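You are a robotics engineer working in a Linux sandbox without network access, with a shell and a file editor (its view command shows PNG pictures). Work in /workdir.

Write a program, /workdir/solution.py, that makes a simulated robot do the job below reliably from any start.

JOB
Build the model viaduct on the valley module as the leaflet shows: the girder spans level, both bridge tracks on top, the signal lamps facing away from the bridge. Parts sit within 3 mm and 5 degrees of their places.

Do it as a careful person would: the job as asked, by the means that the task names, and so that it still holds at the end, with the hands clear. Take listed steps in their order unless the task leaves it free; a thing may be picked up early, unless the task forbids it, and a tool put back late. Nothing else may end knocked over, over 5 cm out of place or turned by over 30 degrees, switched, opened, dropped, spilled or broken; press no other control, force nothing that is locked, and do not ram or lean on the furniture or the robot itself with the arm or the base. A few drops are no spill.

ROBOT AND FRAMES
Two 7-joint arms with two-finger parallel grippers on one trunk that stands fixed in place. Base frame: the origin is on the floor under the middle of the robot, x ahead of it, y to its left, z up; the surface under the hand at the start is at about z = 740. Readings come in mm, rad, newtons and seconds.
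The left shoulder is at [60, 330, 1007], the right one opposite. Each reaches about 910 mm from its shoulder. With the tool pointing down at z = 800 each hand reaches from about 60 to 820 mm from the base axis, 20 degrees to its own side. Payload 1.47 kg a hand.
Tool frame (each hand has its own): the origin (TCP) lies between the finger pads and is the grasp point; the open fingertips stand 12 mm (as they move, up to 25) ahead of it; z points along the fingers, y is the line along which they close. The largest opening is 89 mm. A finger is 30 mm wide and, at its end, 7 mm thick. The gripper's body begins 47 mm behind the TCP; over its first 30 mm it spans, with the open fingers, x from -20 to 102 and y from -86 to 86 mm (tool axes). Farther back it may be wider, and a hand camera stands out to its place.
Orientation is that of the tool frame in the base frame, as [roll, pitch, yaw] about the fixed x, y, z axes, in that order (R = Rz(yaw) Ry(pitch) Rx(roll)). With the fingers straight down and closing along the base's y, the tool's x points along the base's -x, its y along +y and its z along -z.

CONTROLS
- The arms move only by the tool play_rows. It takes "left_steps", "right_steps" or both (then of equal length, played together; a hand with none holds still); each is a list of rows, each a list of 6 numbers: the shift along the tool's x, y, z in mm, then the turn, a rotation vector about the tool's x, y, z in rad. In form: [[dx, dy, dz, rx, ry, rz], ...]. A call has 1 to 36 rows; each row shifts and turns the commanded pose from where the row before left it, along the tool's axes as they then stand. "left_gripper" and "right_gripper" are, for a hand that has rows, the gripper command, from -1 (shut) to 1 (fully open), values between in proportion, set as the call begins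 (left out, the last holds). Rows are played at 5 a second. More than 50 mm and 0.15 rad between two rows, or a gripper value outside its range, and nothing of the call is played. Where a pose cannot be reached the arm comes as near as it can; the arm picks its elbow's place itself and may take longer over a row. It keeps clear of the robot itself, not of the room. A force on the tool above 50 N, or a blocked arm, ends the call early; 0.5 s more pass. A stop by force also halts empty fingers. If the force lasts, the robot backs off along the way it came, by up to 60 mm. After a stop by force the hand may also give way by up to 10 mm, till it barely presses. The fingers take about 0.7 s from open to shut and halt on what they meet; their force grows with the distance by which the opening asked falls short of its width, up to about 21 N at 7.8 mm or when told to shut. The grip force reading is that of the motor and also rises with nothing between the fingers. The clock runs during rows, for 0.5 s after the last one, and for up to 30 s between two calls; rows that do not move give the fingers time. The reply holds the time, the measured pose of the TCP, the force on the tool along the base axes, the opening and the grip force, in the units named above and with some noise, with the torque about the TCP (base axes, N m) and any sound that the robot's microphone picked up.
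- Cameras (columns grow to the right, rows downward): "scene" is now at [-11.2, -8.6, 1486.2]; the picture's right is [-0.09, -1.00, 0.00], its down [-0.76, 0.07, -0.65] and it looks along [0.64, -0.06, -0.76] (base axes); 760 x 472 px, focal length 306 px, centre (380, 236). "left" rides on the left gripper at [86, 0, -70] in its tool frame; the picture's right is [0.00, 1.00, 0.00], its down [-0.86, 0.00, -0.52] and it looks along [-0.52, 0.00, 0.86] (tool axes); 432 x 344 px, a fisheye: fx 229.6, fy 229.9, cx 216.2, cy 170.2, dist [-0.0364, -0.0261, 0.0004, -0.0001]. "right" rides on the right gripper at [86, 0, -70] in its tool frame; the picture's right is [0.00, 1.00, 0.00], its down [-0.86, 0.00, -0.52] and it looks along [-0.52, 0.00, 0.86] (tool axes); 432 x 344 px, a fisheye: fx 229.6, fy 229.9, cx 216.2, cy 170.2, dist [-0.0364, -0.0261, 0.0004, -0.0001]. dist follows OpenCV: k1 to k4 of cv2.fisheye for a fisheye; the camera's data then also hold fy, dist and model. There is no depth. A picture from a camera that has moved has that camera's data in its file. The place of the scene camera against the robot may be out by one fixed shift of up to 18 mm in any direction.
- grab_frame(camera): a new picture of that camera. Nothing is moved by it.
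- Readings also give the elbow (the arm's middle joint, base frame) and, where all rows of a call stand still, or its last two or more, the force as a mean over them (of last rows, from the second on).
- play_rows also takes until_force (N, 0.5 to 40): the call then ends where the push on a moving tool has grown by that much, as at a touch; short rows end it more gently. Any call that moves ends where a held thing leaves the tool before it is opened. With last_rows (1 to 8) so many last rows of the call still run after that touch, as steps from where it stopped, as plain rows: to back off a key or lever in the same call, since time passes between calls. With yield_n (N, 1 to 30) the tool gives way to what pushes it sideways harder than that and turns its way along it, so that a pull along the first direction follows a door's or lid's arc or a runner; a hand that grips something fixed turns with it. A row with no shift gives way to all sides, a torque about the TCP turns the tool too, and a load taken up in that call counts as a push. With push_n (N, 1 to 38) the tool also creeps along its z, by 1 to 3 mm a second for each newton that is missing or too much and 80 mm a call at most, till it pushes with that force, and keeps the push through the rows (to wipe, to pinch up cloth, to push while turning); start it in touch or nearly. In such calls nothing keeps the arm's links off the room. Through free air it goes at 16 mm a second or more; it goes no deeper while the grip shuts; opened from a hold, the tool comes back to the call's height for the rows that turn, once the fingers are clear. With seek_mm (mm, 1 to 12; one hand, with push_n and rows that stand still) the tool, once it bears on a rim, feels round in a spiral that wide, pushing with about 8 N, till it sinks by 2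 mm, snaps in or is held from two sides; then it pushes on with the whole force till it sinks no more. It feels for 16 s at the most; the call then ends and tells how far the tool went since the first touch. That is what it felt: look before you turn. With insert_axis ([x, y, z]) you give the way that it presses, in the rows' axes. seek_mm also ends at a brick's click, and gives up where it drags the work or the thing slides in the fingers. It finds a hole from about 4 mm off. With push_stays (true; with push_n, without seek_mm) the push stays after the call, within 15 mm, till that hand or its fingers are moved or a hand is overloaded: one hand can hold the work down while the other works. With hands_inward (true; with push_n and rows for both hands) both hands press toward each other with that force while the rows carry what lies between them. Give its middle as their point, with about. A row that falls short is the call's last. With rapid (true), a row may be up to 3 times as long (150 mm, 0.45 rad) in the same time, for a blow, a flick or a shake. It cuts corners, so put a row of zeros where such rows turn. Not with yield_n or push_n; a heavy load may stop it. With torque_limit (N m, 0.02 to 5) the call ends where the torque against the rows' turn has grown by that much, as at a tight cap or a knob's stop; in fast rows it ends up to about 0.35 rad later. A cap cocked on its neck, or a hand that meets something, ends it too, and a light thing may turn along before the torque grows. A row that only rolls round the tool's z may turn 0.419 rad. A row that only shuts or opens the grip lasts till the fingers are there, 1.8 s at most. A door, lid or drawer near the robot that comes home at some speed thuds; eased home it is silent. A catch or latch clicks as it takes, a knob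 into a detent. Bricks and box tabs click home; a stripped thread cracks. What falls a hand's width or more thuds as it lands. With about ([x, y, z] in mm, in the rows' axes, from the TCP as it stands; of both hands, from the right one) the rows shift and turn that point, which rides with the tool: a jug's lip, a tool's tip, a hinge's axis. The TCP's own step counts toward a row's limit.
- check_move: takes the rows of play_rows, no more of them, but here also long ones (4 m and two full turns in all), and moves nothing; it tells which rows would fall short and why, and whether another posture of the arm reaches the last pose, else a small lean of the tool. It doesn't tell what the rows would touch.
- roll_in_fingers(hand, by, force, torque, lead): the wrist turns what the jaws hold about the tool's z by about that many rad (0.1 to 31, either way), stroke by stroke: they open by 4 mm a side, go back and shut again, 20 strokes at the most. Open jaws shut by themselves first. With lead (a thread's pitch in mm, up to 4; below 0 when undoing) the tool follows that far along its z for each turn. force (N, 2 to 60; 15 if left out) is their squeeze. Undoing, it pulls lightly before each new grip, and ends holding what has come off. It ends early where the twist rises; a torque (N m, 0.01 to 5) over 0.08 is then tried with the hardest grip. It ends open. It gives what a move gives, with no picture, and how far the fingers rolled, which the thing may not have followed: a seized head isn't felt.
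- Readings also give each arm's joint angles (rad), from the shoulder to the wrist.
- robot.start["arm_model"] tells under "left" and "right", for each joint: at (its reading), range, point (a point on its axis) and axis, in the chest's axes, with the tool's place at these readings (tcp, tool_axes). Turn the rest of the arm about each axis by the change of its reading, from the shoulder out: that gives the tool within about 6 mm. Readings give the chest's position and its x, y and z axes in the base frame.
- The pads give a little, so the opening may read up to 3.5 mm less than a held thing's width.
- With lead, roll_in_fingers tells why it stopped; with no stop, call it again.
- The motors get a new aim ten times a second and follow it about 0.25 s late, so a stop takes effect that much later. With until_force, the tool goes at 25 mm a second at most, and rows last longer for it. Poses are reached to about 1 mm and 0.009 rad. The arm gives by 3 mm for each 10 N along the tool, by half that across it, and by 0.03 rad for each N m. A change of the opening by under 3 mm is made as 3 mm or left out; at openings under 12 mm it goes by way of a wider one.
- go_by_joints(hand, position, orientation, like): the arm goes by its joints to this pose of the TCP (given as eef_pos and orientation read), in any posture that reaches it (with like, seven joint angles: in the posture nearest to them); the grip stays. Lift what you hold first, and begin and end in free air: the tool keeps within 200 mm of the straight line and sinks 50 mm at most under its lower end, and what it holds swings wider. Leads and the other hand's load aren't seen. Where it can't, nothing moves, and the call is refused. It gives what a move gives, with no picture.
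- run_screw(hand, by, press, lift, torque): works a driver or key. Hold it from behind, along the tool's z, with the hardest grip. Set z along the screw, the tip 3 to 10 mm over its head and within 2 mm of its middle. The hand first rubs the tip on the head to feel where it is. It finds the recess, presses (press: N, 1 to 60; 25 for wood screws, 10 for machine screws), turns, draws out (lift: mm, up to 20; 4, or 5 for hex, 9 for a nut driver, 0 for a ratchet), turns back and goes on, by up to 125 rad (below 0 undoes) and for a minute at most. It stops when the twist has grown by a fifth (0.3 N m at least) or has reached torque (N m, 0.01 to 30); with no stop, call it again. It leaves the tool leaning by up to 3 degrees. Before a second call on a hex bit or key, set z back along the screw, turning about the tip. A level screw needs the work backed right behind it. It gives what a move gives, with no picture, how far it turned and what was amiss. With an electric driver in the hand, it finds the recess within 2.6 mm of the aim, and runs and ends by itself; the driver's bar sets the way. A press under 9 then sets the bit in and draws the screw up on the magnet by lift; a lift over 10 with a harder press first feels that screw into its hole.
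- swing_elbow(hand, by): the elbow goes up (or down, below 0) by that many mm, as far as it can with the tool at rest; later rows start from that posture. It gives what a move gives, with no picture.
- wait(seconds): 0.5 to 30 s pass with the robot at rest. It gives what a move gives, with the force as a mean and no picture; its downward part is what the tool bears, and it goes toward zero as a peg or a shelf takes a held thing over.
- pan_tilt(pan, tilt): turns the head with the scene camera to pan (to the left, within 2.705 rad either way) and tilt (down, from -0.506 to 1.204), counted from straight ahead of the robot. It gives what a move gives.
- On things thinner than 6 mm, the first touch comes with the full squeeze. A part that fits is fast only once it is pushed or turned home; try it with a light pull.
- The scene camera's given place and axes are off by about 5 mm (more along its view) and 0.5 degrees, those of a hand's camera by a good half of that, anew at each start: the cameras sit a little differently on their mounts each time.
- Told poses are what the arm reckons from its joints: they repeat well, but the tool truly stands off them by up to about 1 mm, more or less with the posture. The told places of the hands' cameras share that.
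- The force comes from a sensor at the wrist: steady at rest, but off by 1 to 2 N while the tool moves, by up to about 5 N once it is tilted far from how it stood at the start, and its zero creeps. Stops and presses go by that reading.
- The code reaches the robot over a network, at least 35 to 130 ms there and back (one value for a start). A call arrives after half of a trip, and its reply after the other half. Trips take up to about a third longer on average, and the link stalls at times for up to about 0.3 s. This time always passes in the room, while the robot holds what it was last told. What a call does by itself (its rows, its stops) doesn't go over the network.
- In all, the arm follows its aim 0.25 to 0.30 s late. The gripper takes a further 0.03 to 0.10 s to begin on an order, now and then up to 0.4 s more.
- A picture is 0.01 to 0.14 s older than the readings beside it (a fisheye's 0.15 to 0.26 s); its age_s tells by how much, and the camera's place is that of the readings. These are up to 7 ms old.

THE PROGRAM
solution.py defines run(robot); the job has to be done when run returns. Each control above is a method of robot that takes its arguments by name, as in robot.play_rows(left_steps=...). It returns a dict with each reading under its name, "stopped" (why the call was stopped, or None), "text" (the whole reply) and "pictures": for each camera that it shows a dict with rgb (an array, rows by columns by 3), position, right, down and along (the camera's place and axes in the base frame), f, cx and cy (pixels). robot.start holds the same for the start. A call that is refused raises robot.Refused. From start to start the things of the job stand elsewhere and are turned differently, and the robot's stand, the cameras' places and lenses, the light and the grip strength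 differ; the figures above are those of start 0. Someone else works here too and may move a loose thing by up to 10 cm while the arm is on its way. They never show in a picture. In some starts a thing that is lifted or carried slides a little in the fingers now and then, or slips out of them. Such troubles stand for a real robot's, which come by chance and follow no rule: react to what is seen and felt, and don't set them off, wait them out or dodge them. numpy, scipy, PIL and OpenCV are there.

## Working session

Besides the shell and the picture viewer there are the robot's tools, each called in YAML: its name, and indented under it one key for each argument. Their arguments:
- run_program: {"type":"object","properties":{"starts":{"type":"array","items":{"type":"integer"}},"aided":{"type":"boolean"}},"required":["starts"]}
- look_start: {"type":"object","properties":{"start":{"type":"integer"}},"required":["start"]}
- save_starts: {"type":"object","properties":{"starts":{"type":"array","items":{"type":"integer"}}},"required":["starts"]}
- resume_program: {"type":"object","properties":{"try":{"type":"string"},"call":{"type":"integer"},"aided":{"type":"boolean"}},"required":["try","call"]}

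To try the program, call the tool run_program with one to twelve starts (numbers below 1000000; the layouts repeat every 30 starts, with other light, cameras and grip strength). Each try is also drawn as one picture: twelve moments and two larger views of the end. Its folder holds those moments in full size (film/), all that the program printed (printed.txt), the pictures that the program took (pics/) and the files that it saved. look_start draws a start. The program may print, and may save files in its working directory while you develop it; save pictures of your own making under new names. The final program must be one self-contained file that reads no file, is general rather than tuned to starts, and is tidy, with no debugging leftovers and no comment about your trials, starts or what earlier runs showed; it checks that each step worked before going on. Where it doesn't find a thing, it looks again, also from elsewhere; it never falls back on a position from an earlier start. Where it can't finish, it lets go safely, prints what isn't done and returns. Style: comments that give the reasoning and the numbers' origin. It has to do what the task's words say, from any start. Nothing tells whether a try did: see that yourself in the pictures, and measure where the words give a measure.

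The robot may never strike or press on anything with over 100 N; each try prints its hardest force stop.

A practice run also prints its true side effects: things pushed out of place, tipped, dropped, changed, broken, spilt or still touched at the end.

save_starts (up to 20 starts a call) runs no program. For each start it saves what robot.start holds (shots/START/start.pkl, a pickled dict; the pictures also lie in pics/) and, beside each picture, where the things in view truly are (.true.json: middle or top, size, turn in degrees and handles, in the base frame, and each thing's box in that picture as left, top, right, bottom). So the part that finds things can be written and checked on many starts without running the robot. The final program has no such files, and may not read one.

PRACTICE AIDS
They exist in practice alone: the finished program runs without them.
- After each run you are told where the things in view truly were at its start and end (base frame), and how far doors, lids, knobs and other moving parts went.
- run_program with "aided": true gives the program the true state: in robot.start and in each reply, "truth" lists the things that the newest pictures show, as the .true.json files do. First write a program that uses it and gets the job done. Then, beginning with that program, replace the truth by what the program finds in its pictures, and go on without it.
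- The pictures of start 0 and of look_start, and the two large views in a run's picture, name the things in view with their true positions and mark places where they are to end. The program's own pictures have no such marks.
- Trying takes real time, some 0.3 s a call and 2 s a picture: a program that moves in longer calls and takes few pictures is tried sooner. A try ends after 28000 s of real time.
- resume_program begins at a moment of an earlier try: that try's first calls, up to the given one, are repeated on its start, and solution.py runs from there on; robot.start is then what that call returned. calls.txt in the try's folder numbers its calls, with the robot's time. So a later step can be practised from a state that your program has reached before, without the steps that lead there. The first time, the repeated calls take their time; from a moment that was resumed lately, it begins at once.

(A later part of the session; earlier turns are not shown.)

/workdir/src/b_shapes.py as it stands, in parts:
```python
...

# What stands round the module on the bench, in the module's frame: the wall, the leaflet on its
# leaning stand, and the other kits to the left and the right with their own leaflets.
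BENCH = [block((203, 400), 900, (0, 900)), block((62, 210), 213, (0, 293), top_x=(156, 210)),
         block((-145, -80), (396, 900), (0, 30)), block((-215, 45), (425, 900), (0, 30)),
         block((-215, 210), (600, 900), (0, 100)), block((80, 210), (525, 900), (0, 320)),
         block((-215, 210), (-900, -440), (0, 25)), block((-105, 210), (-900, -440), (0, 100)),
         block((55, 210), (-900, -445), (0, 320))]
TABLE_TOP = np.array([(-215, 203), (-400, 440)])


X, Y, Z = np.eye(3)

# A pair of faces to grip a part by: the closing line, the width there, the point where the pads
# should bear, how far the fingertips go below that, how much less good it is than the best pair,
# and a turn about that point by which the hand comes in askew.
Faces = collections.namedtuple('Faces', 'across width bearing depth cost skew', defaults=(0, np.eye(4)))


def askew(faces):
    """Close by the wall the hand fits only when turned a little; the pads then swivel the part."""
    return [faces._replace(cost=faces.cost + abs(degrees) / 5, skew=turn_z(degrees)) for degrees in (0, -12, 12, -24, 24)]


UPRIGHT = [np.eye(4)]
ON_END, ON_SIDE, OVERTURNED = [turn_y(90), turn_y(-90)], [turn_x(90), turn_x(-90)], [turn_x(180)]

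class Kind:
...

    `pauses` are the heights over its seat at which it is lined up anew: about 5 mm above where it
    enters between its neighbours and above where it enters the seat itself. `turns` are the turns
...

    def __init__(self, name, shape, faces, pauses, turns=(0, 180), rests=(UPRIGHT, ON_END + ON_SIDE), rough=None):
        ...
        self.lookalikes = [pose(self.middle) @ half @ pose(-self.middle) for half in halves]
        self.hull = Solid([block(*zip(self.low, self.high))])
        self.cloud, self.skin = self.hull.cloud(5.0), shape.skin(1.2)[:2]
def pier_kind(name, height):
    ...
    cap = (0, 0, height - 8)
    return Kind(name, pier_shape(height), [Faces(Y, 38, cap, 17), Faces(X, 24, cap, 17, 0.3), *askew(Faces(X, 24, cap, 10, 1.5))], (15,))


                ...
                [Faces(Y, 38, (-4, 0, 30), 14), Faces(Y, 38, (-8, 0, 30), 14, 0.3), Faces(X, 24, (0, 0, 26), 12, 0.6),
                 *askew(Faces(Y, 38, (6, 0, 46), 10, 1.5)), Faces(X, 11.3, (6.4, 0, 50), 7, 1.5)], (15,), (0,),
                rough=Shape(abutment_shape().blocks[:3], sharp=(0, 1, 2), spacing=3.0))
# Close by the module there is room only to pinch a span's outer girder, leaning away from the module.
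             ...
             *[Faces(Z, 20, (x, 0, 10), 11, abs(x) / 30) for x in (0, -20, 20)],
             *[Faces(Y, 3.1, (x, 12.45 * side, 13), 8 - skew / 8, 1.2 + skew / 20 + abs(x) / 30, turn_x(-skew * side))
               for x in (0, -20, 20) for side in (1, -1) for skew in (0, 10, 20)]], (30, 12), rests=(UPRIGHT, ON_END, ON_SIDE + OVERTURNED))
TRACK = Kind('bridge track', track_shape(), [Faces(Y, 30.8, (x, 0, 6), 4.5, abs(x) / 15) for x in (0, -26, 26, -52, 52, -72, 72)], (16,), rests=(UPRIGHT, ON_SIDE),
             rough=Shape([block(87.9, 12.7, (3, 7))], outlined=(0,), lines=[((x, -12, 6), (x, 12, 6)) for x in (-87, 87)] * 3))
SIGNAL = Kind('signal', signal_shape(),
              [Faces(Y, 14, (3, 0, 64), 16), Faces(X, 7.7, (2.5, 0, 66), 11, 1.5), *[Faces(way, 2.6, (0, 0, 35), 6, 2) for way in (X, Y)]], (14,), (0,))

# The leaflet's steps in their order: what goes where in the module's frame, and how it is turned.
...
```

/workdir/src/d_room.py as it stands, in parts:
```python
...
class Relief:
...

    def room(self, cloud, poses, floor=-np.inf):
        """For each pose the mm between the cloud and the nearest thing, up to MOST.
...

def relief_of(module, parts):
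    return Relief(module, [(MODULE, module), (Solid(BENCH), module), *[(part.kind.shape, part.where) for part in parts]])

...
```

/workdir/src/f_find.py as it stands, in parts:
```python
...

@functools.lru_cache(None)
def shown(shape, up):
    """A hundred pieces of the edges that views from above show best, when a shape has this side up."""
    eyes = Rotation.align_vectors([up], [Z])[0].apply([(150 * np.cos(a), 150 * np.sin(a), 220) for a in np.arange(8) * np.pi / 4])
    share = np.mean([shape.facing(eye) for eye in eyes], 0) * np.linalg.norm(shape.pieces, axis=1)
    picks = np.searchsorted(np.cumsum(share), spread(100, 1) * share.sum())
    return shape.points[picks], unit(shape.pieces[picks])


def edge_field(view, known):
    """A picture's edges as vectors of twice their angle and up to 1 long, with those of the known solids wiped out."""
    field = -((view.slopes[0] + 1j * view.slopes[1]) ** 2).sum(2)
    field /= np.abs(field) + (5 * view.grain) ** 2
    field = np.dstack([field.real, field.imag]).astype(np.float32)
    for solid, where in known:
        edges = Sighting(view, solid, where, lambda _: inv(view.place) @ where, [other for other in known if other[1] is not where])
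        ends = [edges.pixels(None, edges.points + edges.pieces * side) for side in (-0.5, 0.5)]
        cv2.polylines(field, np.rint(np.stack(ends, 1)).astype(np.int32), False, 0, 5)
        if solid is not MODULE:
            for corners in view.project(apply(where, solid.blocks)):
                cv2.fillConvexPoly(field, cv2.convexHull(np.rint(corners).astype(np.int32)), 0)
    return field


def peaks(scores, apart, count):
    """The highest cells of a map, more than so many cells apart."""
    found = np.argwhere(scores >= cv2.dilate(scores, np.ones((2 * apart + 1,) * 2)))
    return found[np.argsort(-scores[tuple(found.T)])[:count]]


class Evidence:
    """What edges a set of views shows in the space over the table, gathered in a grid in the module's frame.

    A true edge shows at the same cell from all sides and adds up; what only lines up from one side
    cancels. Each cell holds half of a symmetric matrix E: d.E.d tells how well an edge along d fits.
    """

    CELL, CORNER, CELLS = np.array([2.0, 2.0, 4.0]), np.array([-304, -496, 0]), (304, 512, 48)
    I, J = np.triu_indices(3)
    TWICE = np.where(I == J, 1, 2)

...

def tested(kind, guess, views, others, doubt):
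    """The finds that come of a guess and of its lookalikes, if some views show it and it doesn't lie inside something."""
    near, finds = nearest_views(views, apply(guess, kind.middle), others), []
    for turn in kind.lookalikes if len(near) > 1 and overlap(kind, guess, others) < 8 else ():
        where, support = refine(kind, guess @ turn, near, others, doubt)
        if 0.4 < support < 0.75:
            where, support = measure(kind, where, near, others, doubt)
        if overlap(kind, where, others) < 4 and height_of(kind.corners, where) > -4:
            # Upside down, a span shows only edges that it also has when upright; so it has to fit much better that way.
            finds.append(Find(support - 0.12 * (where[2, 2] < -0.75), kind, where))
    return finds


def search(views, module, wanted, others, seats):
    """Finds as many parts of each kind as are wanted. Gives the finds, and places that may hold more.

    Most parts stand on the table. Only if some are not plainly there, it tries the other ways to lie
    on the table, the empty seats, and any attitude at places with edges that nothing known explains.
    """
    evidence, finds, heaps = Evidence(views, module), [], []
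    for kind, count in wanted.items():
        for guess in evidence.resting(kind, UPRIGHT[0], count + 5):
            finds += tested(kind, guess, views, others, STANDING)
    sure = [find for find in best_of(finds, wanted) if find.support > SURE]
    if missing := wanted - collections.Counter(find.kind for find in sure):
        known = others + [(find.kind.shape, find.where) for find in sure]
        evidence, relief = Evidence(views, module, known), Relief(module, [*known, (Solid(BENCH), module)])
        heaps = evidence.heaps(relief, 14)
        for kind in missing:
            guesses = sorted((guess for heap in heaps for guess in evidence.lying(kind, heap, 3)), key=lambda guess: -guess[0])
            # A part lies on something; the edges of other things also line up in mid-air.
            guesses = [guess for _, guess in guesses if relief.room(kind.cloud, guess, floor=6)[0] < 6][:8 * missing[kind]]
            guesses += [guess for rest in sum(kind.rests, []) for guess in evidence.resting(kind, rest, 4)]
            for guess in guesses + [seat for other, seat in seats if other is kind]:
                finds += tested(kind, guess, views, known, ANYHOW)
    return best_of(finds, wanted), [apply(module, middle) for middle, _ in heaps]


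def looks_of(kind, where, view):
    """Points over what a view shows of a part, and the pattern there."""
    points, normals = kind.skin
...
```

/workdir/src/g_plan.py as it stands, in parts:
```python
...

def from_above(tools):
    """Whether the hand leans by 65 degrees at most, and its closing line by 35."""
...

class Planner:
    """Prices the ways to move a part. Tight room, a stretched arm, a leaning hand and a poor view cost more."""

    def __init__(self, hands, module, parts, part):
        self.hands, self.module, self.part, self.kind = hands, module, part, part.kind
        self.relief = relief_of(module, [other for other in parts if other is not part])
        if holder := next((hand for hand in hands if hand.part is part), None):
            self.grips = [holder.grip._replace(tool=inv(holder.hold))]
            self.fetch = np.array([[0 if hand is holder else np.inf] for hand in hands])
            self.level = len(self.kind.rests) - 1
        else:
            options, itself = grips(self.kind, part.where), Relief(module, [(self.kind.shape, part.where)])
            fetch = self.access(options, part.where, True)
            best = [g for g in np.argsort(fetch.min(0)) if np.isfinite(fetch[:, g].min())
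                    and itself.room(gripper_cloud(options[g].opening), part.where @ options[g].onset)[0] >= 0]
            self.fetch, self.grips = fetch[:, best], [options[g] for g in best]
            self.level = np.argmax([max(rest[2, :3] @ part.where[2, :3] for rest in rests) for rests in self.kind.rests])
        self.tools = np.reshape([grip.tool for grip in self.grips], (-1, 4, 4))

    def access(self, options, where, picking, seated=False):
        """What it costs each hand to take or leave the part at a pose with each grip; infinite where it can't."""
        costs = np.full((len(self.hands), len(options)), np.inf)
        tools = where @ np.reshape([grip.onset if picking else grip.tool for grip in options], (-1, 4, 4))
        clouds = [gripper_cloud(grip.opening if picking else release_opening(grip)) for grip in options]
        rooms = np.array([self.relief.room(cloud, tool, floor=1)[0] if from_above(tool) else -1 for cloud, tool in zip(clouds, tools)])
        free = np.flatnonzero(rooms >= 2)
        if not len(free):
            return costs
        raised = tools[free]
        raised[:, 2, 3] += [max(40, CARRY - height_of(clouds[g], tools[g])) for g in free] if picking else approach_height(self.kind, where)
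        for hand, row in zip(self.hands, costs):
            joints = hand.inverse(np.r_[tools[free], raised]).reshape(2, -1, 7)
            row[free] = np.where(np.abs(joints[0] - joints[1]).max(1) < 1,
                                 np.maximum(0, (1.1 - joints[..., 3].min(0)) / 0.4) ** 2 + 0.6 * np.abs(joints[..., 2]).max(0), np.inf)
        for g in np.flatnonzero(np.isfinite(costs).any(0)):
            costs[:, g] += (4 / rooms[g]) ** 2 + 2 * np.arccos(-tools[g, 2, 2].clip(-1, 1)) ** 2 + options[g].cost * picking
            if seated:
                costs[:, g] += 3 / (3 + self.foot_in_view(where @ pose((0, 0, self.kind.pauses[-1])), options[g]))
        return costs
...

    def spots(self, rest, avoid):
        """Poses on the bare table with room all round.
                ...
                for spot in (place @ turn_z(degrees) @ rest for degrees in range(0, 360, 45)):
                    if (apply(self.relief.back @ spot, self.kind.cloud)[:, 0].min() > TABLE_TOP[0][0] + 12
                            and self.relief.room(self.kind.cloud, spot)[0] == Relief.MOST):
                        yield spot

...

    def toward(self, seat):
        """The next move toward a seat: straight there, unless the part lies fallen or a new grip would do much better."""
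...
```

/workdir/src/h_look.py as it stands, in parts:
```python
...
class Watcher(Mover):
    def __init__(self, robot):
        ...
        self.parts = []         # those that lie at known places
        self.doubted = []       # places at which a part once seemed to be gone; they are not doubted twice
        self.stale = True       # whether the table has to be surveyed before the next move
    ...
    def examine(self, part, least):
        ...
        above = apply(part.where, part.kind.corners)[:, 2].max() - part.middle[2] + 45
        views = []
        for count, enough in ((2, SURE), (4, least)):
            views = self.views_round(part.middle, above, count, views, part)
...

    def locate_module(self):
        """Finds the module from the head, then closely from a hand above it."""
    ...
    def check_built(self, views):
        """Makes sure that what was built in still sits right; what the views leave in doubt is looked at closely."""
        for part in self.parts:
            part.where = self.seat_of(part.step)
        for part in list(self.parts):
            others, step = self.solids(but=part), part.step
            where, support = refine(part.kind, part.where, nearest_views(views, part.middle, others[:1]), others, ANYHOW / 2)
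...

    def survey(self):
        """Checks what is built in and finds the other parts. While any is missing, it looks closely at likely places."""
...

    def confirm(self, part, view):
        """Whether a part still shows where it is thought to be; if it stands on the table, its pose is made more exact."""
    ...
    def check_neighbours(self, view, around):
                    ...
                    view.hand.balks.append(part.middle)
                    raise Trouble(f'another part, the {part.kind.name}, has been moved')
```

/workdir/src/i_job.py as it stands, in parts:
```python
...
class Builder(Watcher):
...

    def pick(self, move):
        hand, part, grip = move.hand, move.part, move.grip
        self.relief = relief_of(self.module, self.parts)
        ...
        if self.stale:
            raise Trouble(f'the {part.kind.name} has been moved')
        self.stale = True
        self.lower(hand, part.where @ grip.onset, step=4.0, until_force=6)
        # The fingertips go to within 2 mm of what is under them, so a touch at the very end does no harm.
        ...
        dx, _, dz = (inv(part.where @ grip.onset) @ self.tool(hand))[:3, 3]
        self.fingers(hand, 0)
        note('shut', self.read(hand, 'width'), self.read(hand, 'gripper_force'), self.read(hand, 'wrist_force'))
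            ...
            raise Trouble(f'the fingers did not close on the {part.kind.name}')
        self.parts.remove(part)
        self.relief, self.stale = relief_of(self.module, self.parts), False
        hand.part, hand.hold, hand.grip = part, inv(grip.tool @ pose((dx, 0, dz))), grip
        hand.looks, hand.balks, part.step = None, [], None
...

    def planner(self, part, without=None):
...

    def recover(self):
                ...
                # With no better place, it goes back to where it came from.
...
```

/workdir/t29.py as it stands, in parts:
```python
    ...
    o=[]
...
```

View /workdir/v/a.png

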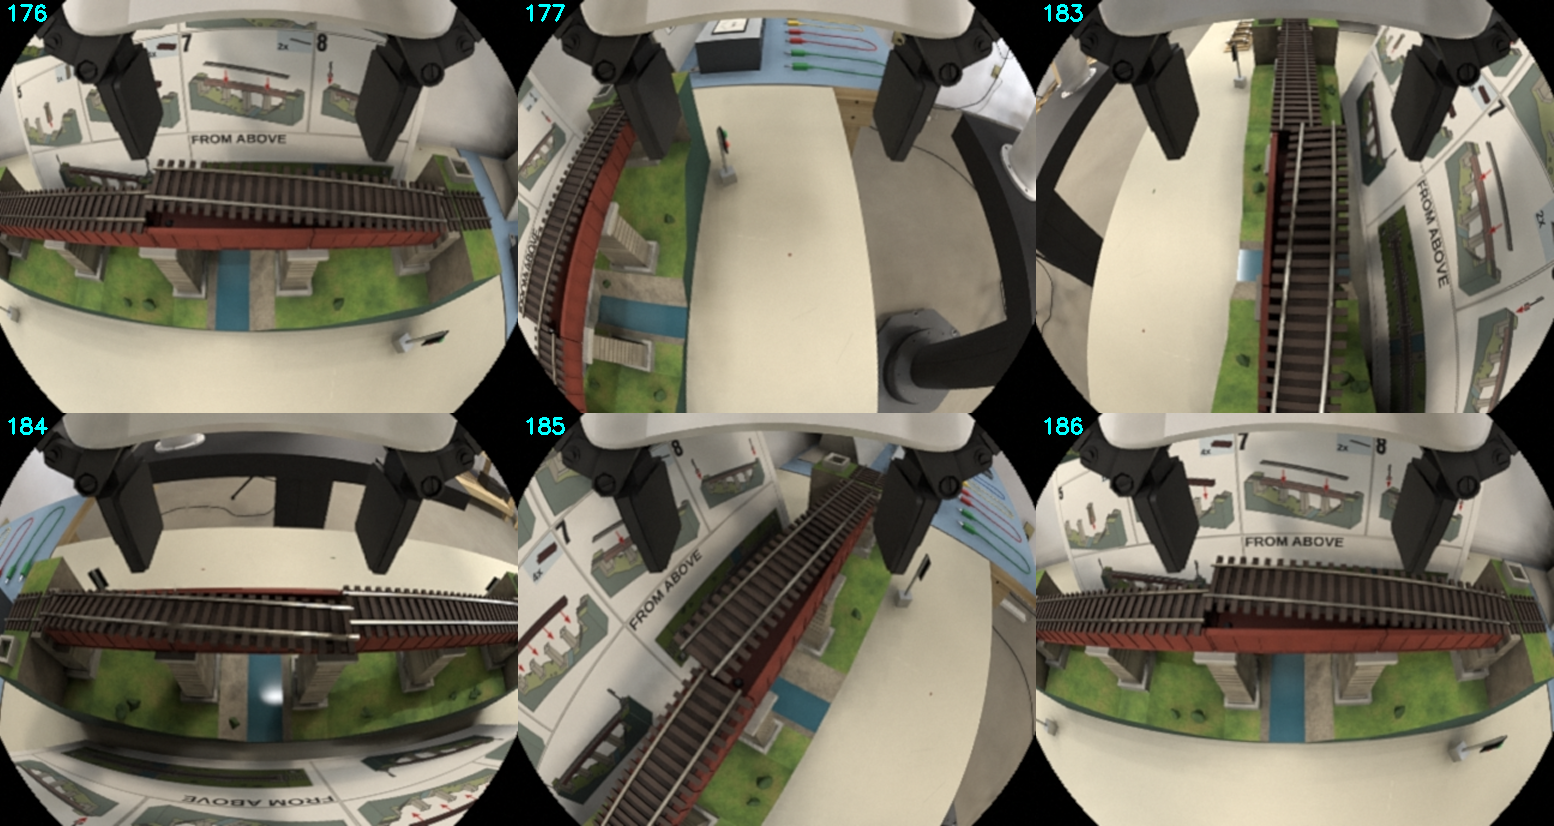

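```bash
cd /workdir && rm -rf src_v3 && cp -r src src_v3 && cat > e1.py <<'EOF'
from ed import *
# ---- shapes
sub('src/b_shapes.py',
(between('src/b_shapes.py','# What stands round the module','X, Y, Z ='),'''# What stands round the module on the bench, in the module's frame: the wall, the leaflet on its
# leaning stand, and the other kits to the left and the right with their own leaflets.
TALL_THINGS = [block((203, 400), 900, (0, 900)), block((62, 210), 213, (0, 293), top_x=(156, 210)),
               block((-215, 210), (600, 900), (0, 100)), block((80, 210), (525, 900), (0, 320)),
               block((-105, 210), (-900, -440), (0, 100)), block((55, 210), (-900, -445), (0, 320))]
# Over these areas small things of those kits lie about, with bare table between them.
BENCH = [*TALL_THINGS, block((-145, -80), (396, 900), (0, 30)), block((-215, 45), (425, 900), (0, 30)),
         block((-215, 210), (-900, -440), (0, 25))]
TABLE_TOP = np.array([(-215, 203), (-464, 536)])

'''),
(between('src/b_shapes.py','# A pair of faces to grip','UPRIGHT = '),'''# A pair of faces to grip a part by: the closing line, the width there, the point where the pads
# should bear, how far the fingertips go below that, and how much less good it is than the best pair.
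# The hand may come in askew, swivelled about the plumb line or tipped about the part's x by so many
# degrees; the pads then turn the part as they shut.
Faces = collections.namedtuple('Faces', 'across width bearing depth cost swivel tip', defaults=(0, 0, 0))


def askew(faces):
    """Close by a wall the hand fits only when it is turned a little."""
    return [faces._replace(cost=faces.cost + abs(degrees) / 5, swivel=degrees) for degrees in (0, -12, 12, -24, 24)]


'''),
(between('src/b_shapes.py','    `pauses` are the heights','        self.hull ='),'''    `spares` are further faces, for getting it out of an awkward place. `pauses` are the heights over
    its seat at which it is lined up anew: about 5 mm above where it enters between its neighbours and
    above where it enters the seat itself. `turns` are the turns about z that leave it the same.
    `rests` are the ways it can lie on the table, by the number of moves that it takes to right it.
    `rough` is its shape as seen from afar.
    """

    def __init__(self, name, shape, faces, spares, pauses, turns=(0, 180), rests=(UPRIGHT, ON_END + ON_SIDE), rough=None):
        self.name, self.shape, self.faces, self.pauses, self.turns, self.rests = name, shape, faces, pauses, turns, rests
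        self.spares = [turned for pair in faces + spares if not pair.swivel and not pair.tip for turned in askew(pair)]
        self.rough = rough or shape
        self.corners = shape.blocks.reshape(-1, 3)
        self.low, self.high = self.corners.min(0), self.corners.max(0)
        self.middle = (self.low + self.high) / 2
        self.overturns = any(rest[2, 2] < -0.9 for rest in sum(rests, []))
        # From afar it looks much the same after half a turn about any of its axes.
        self.lookalikes = [pose(self.middle) @ turn_z(round_z) @ turn_x(round_x) @ pose(-self.middle)
                           for round_z in (0, 180)[:3 - len(turns)] for round_x in (0, 180)]
'''),
("""    return Kind(name, pier_shape(height), [Faces(Y, 38, cap, 17), Faces(X, 24, cap, 17, 0.3), *askew(Faces(X, 24, cap, 10, 1.5))], (15,))
""","""    shaft = [Faces(way, np.interp(z - 12, (10, height - 10), widths), (0, 0, z), 8, 1.5)
             for z in (12, height / 2) for way, widths in ((X, (20, 16)), (Y, (38, 32)))]
    return Kind(name, pier_shape(height), [Faces(Y, 38, cap, 17), Faces(X, 24, cap, 17, 0.3), *askew(Faces(X, 24, cap, 10, 1.5))], shaft, (15,))
"""),
("Faces(X, 11.3, (6.4, 0, 50), 7, 1.5)], (15,), (0,),","Faces(X, 11.3, (6.4, 0, 50), 7, 1.5)],\n                [Faces(Y, 38, (0, 0, 10), 8, 1.5), Faces(Z, 61, (5, 0, 30.5), 8, 2)], (15,), (0,),"),
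("""             *[Faces(Y, 3.1, (x, 12.45 * side, 13), 8 - skew / 8, 1.2 + skew / 20 + abs(x) / 30, turn_x(-skew * side))
               for x in (0, -20, 20) for side in (1, -1) for skew in (0, 10, 20)]], (30, 12), rests=""",
"""             *[Faces(Y, 3.1, (x, 12.45 * side, 13), 8 - tip / 8, 1.2 + tip / 20 + abs(x) / 30, tip=-tip * side)
               for x in (0, -20, 20) for side in (1, -1) for tip in (0, 10, 20)]],
            [Faces(way, width, (x, 0, 11), 8, 1.5) for x in (-38, 38) for way, width in ((Y, 28), (Z, 20))], (30, 12), rests="""),
("52, -72, 72)], (16,), rests=(UPRIGHT, ON_SIDE),","52, -72, 72)],\n             [Faces(Z, 9.8, (x, 0, 4.9), 8, 1.5) for x in (0, -40, 40)], (16,), rests=(UPRIGHT, ON_SIDE),"),
("for way in (X, Y)]], (14,), (0,))","for way in (X, Y)]],\n              [Faces(X, 16, (0, 0, 9), 5, 1.5), Faces(Y, 12, (0, 0, 9), 5, 1.5)], (14,), (0,))"))
# ---- room
sub('src/d_room.py',("""    def room(self, cloud""","""    def buried(self, cloud, where):
        \"\"\"How many points of a cloud at a pose lie more than 2 mm under the surface.\"\"\"
        points = apply(self.back @ where, cloud)
        return (points[:, 2] + 2 < self.grown[0, self.cells(points)]).sum()

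    def room(self, cloud"""),
("""def relief_of(module, parts):
    return Relief(module, [(MODULE, module), (Solid(BENCH), module),""","""def relief_of(module, parts, bench=BENCH):
    return Relief(module, [(MODULE, module), (Solid(bench), module),"""))
# ---- finding
sub('src/f_find.py',
("np.array([-304, -496, 0]), (304, 512, 48)","np.array([-304, -560, 0]), (304, 592, 48)"),
("        if solid is not MODULE:\n","        # Courses of stone and sleepers have many more edges than their shapes list.\n        if solid not in (MODULE, SPAN.shape):\n"),
(between('src/f_find.py','def tested','def looks_of'),'''def tested(kind, guess, views, others, doubt):
    """The finds that come of a guess and of its lookalikes, if some views show it and it doesn't lie inside something."""
    near, finds = nearest_views(views, apply(guess, kind.middle), others), []
    if len(near) < 2 or overlap(kind, guess, others) > 8:
        return []
    for turned in (guess @ turn for turn in kind.lookalikes if kind.overturns or (guess @ turn)[2, 2] > -0.75):
        where, support = refine(kind, turned, near, others, doubt)
        if 0.4 < support < 0.75:
            where, support = measure(kind, where, near, others, doubt)
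        if overlap(kind, where, others) < 4 and height_of(kind.corners, where) > -4:
            # Upside down, a span shows only edges that it also has when upright; so it has to fit much better that way.
            finds.append(Find(support - 0.12 * (where[2, 2] < -0.75), kind, where))
    return finds


def shaken(kind, guess, views, others):
    """The three poses that fit best out of 300 strewn within about 12 mm of a guess."""
    frame, local, half = guess @ pose(kind.middle), pose(-kind.middle), kind.high - kind.middle
    sightings = [Sighting(view, kind.shape, guess, lambda x, back=inv(view.place) @ frame: nudged(back, x) @ local, others)
                 for view in nearest_views(views, frame[:3, 3], others)[:3]]
    doubt = np.r_[6, 6, 4, np.minimum(0.2, 6 / np.sqrt(half @ half - half ** 2))]
    starts = np.random.default_rng(len(views)).normal(size=(300, 6)) * doubt
    tries = sorted((fit(sightings, doubt, (3, 2), start) for start in starts), key=lambda found: -found[1])
    return [nudged(frame, x) @ local for x, _ in tries[:3]]


def search(views, module, wanted, others, seats):
    """Finds as many parts of each kind as are wanted. Gives the finds, and places that may hold more.

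    Most parts stand on the table. If some are not plainly there, it tries the other ways to lie on
    the table, the empty seats, and any attitude at places with edges that nothing known explains.
    Last it tries all round those seats and round what fits only so-so.
    """
    def unsettled():
        sure = [find for find in best_of(finds, wanted) if find.support > SURE]
        return wanted - collections.Counter(find.kind for find in sure), others + [(find.kind.shape, find.where) for find in sure]

    evidence, finds, heaps = Evidence(views, module), [], []
    for kind, count in wanted.items():
        for guess in evidence.resting(kind, UPRIGHT[0], count + 7):
            finds += tested(kind, guess, views, others, STANDING)
    missing, known = unsettled()
    if missing:
        evidence, relief = Evidence(views, module, known), Relief(module, [*known, (Solid(TALL_THINGS), module)])
        heaps = evidence.heaps(relief, 18)
    for kind in missing:
        guesses = sorted((guess for heap in heaps for guess in evidence.lying(kind, heap, 3)), key=lambda guess: -guess[0])
        # A part lies on something; the edges of other things also line up in mid-air.
        guesses = [guess for _, guess in guesses if relief.room(kind.cloud, guess, floor=6)[0] < 6][:10 * missing[kind]]
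        guesses += [guess for rest in sum(kind.rests, []) for guess in evidence.resting(kind, rest, 6)]
        for guess in guesses + [seat for other, seat in seats if other is kind]:
            finds += tested(kind, guess, views, known, ANYHOW)
    missing, known = unsettled()
    weak = [(find.kind, find.where) for find in best_of([find for find in finds if find.support <= SURE], missing + missing)]
    for kind, around in weak + [(kind, shifted(seat, (0, 0, 5))) for kind, seat in seats if missing[kind]]:
        for guess in shaken(kind, around, views, known):
            finds += tested(kind, guess, views, known, ANYHOW)
    return best_of(finds, wanted), [apply(module, middle) for middle, _ in heaps]


'''))
# ---- planning
sub('src/g_plan.py',
(between('src/g_plan.py','@functools.lru_cache(None)\ndef grips_from','def from_above'),'''@functools.lru_cache(None)
def grips_from(kind, up, spare):
    """The ways to take a part that has this side up: by each pair of faces, the camera on either side, the hand leaning or not."""
    found, up = [], unit(np.array(up))
    for faces, side in itertools.product(kind.spares if spare else kind.faces, (1, -1)):
        if abs(faces.across @ up) > 0.6:
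            continue
        along = unit(np.cross(up, faces.across * side))
        plumb = pose_along((0, 0, 0), [along, faces.across * side, np.cross(along, faces.across * side)])
        pad = np.array([(a, 0, fingertip(faces.width) - b) for a in range(-15, 16) for b in range(36)])
        skew = pose(faces.bearing, up * np.radians(faces.swivel)) @ turn_x(faces.tip) @ inv(pose(faces.bearing))
        # The lower fingertip stays 1.5 mm above what the part lies on.
        most = ((faces.bearing - kind.corners) @ up).max() - 1.5 - abs(faces.across @ up) * (faces.width / 2 + 12)
        depths = [(min(faces.depth, most), 0)] + [(5, 1.5)] * int(up[2] < 1 and min(faces.depth, most) > 8)
        for (depth, dearer), lean in itertools.product(depths, (0, 10, -10, 20, -20, 30, -30, 45, -45, 60, -60)):
            if depth < 2.5:
                continue
            points = apply(turn_y(lean), pad)
            bears = points[np.abs(points[:, 2].max() - depth - points[:, 2]) < 1.5].mean(0)
            tool = pose(faces.bearing) @ plumb @ pose((-bears[0], 0, depth - points[:, 2].max())) @ turn_y(lean)
            if kind.shape.distance(apply(tool, gripper_cloud(round(faces.width + 1), -30))).min() < -0.1:
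                continue
            # 7 mm of play on each side is ample; 4 mm gets in beside a close neighbour; a tilted part needs more.
            for play, tighter in ((7 + 20 * abs(faces.across @ up), 0), (4, 0.8)):
                opening = round(faces.width + 2 * play + 30 * np.radians(abs(faces.swivel)))
                if 14 <= opening <= 88:
                    found.append(Grip(skew @ tool, tool, faces.width, opening, faces.cost + dearer + tighter))
    return found


def grips(kind, where, spare=False):
    """The grips that suit a part as it lies, and those that suit it upright."""
    ups = [(0, 0, 1)] + [tuple(where[2, :3].round(2))] * int(where[2, 2] < 0.999)
    return [grip for up in ups for grip in grips_from(kind, up, spare)]


def touches(kind, where):
    """The ways to set the shut fingertips 3 mm over the upper side of a part, as grips of no width."""
    points, normals, _, _ = kind.shape.skin(10.0)
    points = apply(where, points[normals @ where[2, :3] > 0.7])
    points, found = points[::len(points) // 14 + 1], []
    for heading, lean in itertools.product(range(0, 360, 30), (0, 20, -20, 35, -35, 50, -50)):
        turn = turn_z(heading) @ DOWN @ turn_y(lean)
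        for point in points:
            tool = inv(where) @ pose(point + 3 * Z) @ turn @ pose((15 * np.sign(lean) * (lean != 0), 0, -fingertip(0)))
            # Drawn by a point far from its middle, a part swings round.
            found.append(Grip(tool, tool, 0, 0, np.linalg.norm((point - apply(where, kind.middle))[:2]) / 30))
    return found


'''),
(between('src/g_plan.py','class Planner:','    def access'),'''class Planner:
    """Prices the ways to move a part. Tight room, a stretched arm, a leaning hand and a poor view cost more.

    When it is `bold`, it also uses the spare grips and reaches in among the other kits' small things.
    """

    def __init__(self, world, part, without=(), bold=False):
        self.world, self.hands, self.module, self.part, self.kind = world, world.hands, world.module, part, part.kind
        self.without = (part, *without)
        others = [other for other in world.parts if other not in self.without]
        self.relief = relief_of(self.module, others)
        self.at_hand = relief_of(self.module, others, TALL_THINGS) if bold else self.relief
        if holder := next((hand for hand in self.hands if hand.part is part), None):
            self.grips = [holder.grip._replace(tool=inv(holder.hold))]
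            self.fetch = np.array([[0 if hand is holder else np.inf] for hand in self.hands])
            self.level = len(self.kind.rests) - 1
        else:
            # What lies partly under a leaflet can't be lifted, and what the pads turn needs room to turn.
            covered = overlap(self.kind, part.where, [(Solid(TALL_THINGS), self.module)]) > 6
            buried = self.relief.buried(self.kind.cloud, part.where)
            self.grips, self.fetch = self.usable([grip for grip in grips(self.kind, part.where, bold) if not covered and self.relief.buried(
                self.kind.cloud, part.where @ grip.onset @ inv(grip.tool)) <= buried])
            self.level = np.argmax([max(rest[2, :3] @ part.where[2, :3] for rest in rests) for rests in self.kind.rests])
        self.tools = np.reshape([grip.tool for grip in self.grips], (-1, 4, 4))

    def usable(self, options):
        """Those of the grips with which a hand can come down on the part, cheapest first, and their costs."""
        where, itself = self.part.where, Relief(self.module, [(self.kind.shape, self.part.where)])
        costs = self.access(options, where, True, relief=self.at_hand)
        for g, (failed, opening) in itertools.product(np.flatnonzero(np.isfinite(costs).any(0)), self.world.failures):
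            # What has failed is likely to fail again, and so is what is much like it.
            shift, turn = gap(where @ options[g].onset, failed)
            costs[:, g] += 6 * (shift < 10 and turn < 15) + 2 * (shift < 80 and (opening == 0) == (options[g].opening == 0))
        best = [g for g in np.argsort(costs.min(0)) if np.isfinite(costs[:, g].min())
                and itself.room(gripper_cloud(options[g].opening), where @ options[g].onset)[0] >= 0]
        return [options[g] for g in best], costs[:, best]

'''),
("def access(self, options, where, picking, seated=False):","def access(self, options, where, picking, seated=False, relief=None):"),
("rooms = np.array([self.relief.room(cloud, tool, floor=1)[0]","rooms = np.array([(relief or self.relief).room(cloud, tool, floor=1)[0]"),
("""    def toward(self, seat):""","""    def drag(self):
        \"\"\"A move that slides a low part, under the shut fingertips, to where it can be gripped.\"\"\"
        where, cloud, moves = self.part.where, self.kind.cloud, []
        options, start = self.usable(touches(self.kind, where) if np.ptp(apply(where, cloud)[:, 2]) < 50 else [])
        options, start, buried = options[:120], start[:, :120], self.relief.buried(cloud, where)
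        for degrees in range(0, 360, 30) if options else ():
            costs = start
            for length in range(20, 141, 20):
                goal = shifted(where, turn_z(degrees)[:3, 0] * length)
                costs = np.maximum(costs, self.access(options, goal, True, relief=self.at_hand))
                if self.relief.buried(cloud, goal) > buried or self.overhangs(goal) or np.isinf(costs.min()):
                    break
                if length % 40 == 20 and self.relief.buried(cloud, goal) == 0:
                    h, g = np.unravel_index(costs.argmin(), costs.shape)
                    onward = Planner(self.world, Part(self.kind, goal), self.without).fetch.min(initial=np.inf)
                    moves.append(Move(3 + costs[h, g] + length / 100 + onward, self.part, self.hands[h], options[g], goal, False))
        return cheapest(moves)

    def toward(self, seat):"""),
("""                    if (apply(self.relief.back @ spot, self.kind.cloud)[:, 0].min() > TABLE_TOP[0][0] + 12
                            and self.relief.room(self.kind.cloud, spot)[0] == Relief.MOST):
""","""                    if not self.overhangs(spot) and self.relief.room(self.kind.cloud, spot)[0] == Relief.MOST:
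"""),
("""    def spots(self""","""    def overhangs(self, where):
        return apply(self.relief.back @ where, self.kind.cloud)[:, 0].min() < TABLE_TOP[0][0] + 12

    def spots(self"""))
# ---- looking
sub('src/h_look.py',
("        self.doubted = []  ","        self.failures = []      # the tool's poses and openings with which taking or dragging a part failed\n        self.doubted = []  "),
(between('src/h_look.py',"        views = []\n        for count, enough","    def locate_module"),'''        views, guess, step = [], part.where, part.step
        for count, enough in ((2, SURE), (4, least)):
            views = self.views_round(apply(guess, part.kind.middle), above, count, views, part)
            where, support = measure(part.kind, guess, views, self.solids(but=part), ANYHOW)
            D = inv(guess @ pose(part.kind.middle)) @ where @ pose(part.kind.middle)
            note('left', D[:3, 3], np.degrees(turn_of(D)), support)
            self.enter(part, where)
            # One that still seems to sit where it was built in needs less proof: another may lie on it.
            if len(views) > 1 and support > enough - 0.08 * (step is not None and part.step == step):
                return views
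        self.parts.remove(part)
        return views

'''),
("        for part in self.parts:\n            part.where = self.seat_of(part.step)\n        for part in list(self.parts):\n","        for part in [part for part in self.parts if part.step is not None]:\n"),
(between('src/h_look.py',"    def survey(self):","    def confirm"),'''    def find_missing(self, views, least):
        """Searches the views for the missing parts and measures the doubtful ones. Gives places that may hold more."""
        # A part falls into a seat only from above it, which is once what it rests on is there.
        steps = self.open_steps()
        seats = [(STEPS[step][0], self.seat_of(step)) for step in steps if step < 5 or step > 10 or steps[0] >= (5 if step < 9 else 9)]
        finds, places = search(views, self.module, self.missing(), self.solids(), seats)
        found = [Part(find.kind, find.where) for find in finds]
        self.parts += found
        for part, find in zip(found, finds):
            note('found', find.kind.name, find.support, find.where[:3, 3], find.where[2, :3])
            if find.support < SURE or not stands(find.where):
                views += self.examine(part, least)
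        return places

    def survey(self):
        """Finds the loose parts and checks those built in. While any is missing, it looks closely at likely places."""
        self.parts = [part for part in self.parts if part.step is not None]
        views, visited = self.overview(), []
        for part in self.parts:
            part.where = self.seat_of(part.step)
        # A part that fits only so-so is taken for found once a search with close views has nothing better.
        for least in (SURE, 0.58, 0.55, 0.53):
            places = self.find_missing(views, least) if self.missing() else []
            if least == SURE:
                self.check_built(views)
            self.relief = relief_of(self.module, self.parts)
            # A part that has just slipped most likely lies near where it was last held.
            places = [place for place in sorted(places, key=lambda place: np.linalg.norm((place - self.last_held)[:2]))
                      if all(np.linalg.norm(place - other) > 50 for other in visited)]
            for place in places[:3] if self.missing() else ():
                note('place', place)
                visited.append(place)
                views += self.views_round(place, 105, 3)
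        if self.missing():
            raise Trouble('not found: ' + ', '.join(kind.name for kind in self.missing().elements()))
        self.stale = False

'''),
("raise Trouble(f'another part, the {part.kind.name}, has been moved')","raise Trouble(f'the {part.kind.name} has been moved')"))
# ---- job
sub('src/i_job.py',
("    def pick(self, move):\n","    def approach(self, move):\n        \"\"\"Brings the fingers down round a part, or to just over it.\"\"\"\n"),
(between('src/i_job.py',"        self.stale = True\n        self.lower(hand, part.where @ grip.onset","        self.fingers(hand, 0)"),'''        # Until the part is in the hand or has moved, this try counts as failed.
        self.stale = True
        self.failures.append((part.where @ grip.onset, grip.opening))
        self.lower(hand, part.where @ grip.onset, step=4.0, until_force=6)
        # The fingertips go to within 2 mm of what is under them, so a touch at the very end does no harm.
        if (self.tool(hand) - part.where @ grip.onset)[2, 3] > (2.5 if grip.width else 6):
            note('met', (self.tool(hand) - part.where @ grip.onset)[:3, 3], self.read(hand, 'wrist_force'), self.read(hand, 'moment') * 1000, self.reading['stopped'])
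            raise Trouble(f'the fingers met something beside the {part.kind.name}')

    def drag(self, move):
        """Presses on a part with the fingertips and slides it along; they cling better than the table does."""
        hand, part = move.hand, move.part
        self.approach(move)
        self.lower(hand, shifted(self.commanded(hand), (0, 0, -8)), step=1.2, until_force=3)
        # The arm gives by 3 mm for 10 N, so 2 mm more make a push of about 6 N.
        pressed, shift = shifted(self.commanded(hand), (0, 0, -2)), (move.goal - part.where)[:3, 3]
        self.slide(hand, pressed, shifted(pressed, shift), step=4.0, until_force=16)
        part.where = shifted(part.where, (self.tool(hand) - pressed)[:3, 3] * (1, 1, 0) - 2 * unit(shift))
        self.draw_up(hand)
        self.examine(part, 0.56)
        if part not in self.parts or np.linalg.norm(part.middle - apply(move.goal, part.kind.middle)) > np.linalg.norm(shift) / 2:
            raise Trouble(f'the {part.kind.name} did not follow the fingers')
        self.failures.pop()
        self.stale = False

    def pick(self, move):
        hand, part, grip = move.hand, move.part, move.grip
        self.approach(move)
        dx, _, dz = (inv(part.where @ grip.onset) @ self.tool(hand))[:3, 3]
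'''),
("        self.parts.remove(part)\n        self.relief, self.stale","        self.parts.remove(part)\n        self.failures.pop()\n        self.relief, self.stale"),
(between('src/i_job.py',"    def planner(self","    def recover"),'''    def ways(self, part, seat, without=()):
        """The best move that brings a part toward a seat, or with no seat out of the way. Makeshifts are tried last."""
        best = Move(np.inf)
        for bold in (False, True):
            planner = Planner(self, part, without, bold)
            best = cheapest([best, planner.to_table(avoid=[part.middle]) if seat is None else planner.toward(seat)])
            if best.cost < 8:
                return best
        return cheapest([best, planner.drag()])

    def plan(self, step):
        """The next move toward a step: with a part that goes there, or with another that is in the way."""
        kind, seat = STEPS[step][0], self.seat_of(step)
        # A part that lies astray comes first; otherwise seats and parts both go from left to right.
        loose = sorted((part for part in self.parts if part.kind is kind and part.step is None),
                       key=lambda part: (stands(part.where), -part.where[1, 3]))
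        for part in loose:
            others = [other for other in self.parts if other is not part]
            on_top = lying_over(kind, part.where, others) + lying_over(kind, seat, others)
            move = self.ways(max(on_top, key=lambda other: other.middle[2]), None) if on_top else self.ways(part, seat)
            if np.isfinite(move.cost):
                return move
        for part in loose:
            def distance(other):
                return min(other.kind.hull.distance(apply(inv(other.where), [part.middle, seat[:3, 3]])))

            # The nearest neighbours are taken away, as few as will do.
            near = sorted((other for other in self.parts if other is not part and distance(other) < 130), key=distance)
            for without in [[other] for other in near] + [near[:count] for count in range(2, len(near) + 1)]:
                if np.isfinite(self.ways(part, seat, without).cost):
                    top = without[0]
                    while on_top := lying_over(top.kind, top.where, [other for other in self.parts if other.middle[2] > top.middle[2]]):
                        top = on_top[0]
                    if np.isfinite((move := self.ways(top, None)).cost):
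                        return move
        self.stale = True
        raise Trouble(f'no {kind.name} lies within reach')

'''),
("self.planner(hand.part).to_table","Planner(self, hand.part).to_table"),
("""        self.pick(move)
        self.set_down(move.hand, move.goal, move.seated)
""","""        if move.grip.width:
            self.pick(move)
            self.set_down(move.hand, move.goal, move.seated)
        else:
            self.drag(move)
"""))
sub('t29.py',("b.module=M;","b.module=M; b.failures=[];"),("def solve(b,n):\n    o=[]\n    for _ in range(6):","def solve(b,n):\n    o=[]\n    for _ in range(8):"),
("while o[-1]!='X' and p.step is None and STEPS[n+1][0] is p.kind","while o[-1]!='X' and p.step is None and n<12 and STEPS[n+1][0] is p.kind"))
EOF
python3 e1.py && python3 - <<'EOF'
exec(open('/workdir/dev.py').read())
W=on_table(500,0,0)@turn_y(90)
for lean_i in (0,1,2):
    g=touches(TALL,W)[lean_i*14]; P=apply(W@g.tool,gripper_cloud(0)); print(P[P[:,2]<P[:,2].min()+.3].mean(0))
print([(k.name,len(grips(k,W)),len(grips(k,W,True))) for k in (TALL,ABUTMENT,SPAN,SIGNAL,TRACK)])
pts,n,_,_=TALL.shape.skin(10.); print(apply(W,pts[n@W[2,:3]>.7])[::4][:3],(n@W[2,:3]>.7).sum())
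EOF
```

```text
[505.  -14.2 753. ]
[515.   -4.7 752.9]
[555.    4.3 751.9]
[('tall pier', 396, 2180), ('abutment', 792, 2860), ('girder span', 1320, 6688), ('signal', 148, 1384), ('bridge track', 616, 3740)]
[[505.  -14.2 750. ]
 [515.  -14.1 749.9]
 [555.  -13.  748.9]] 42
```

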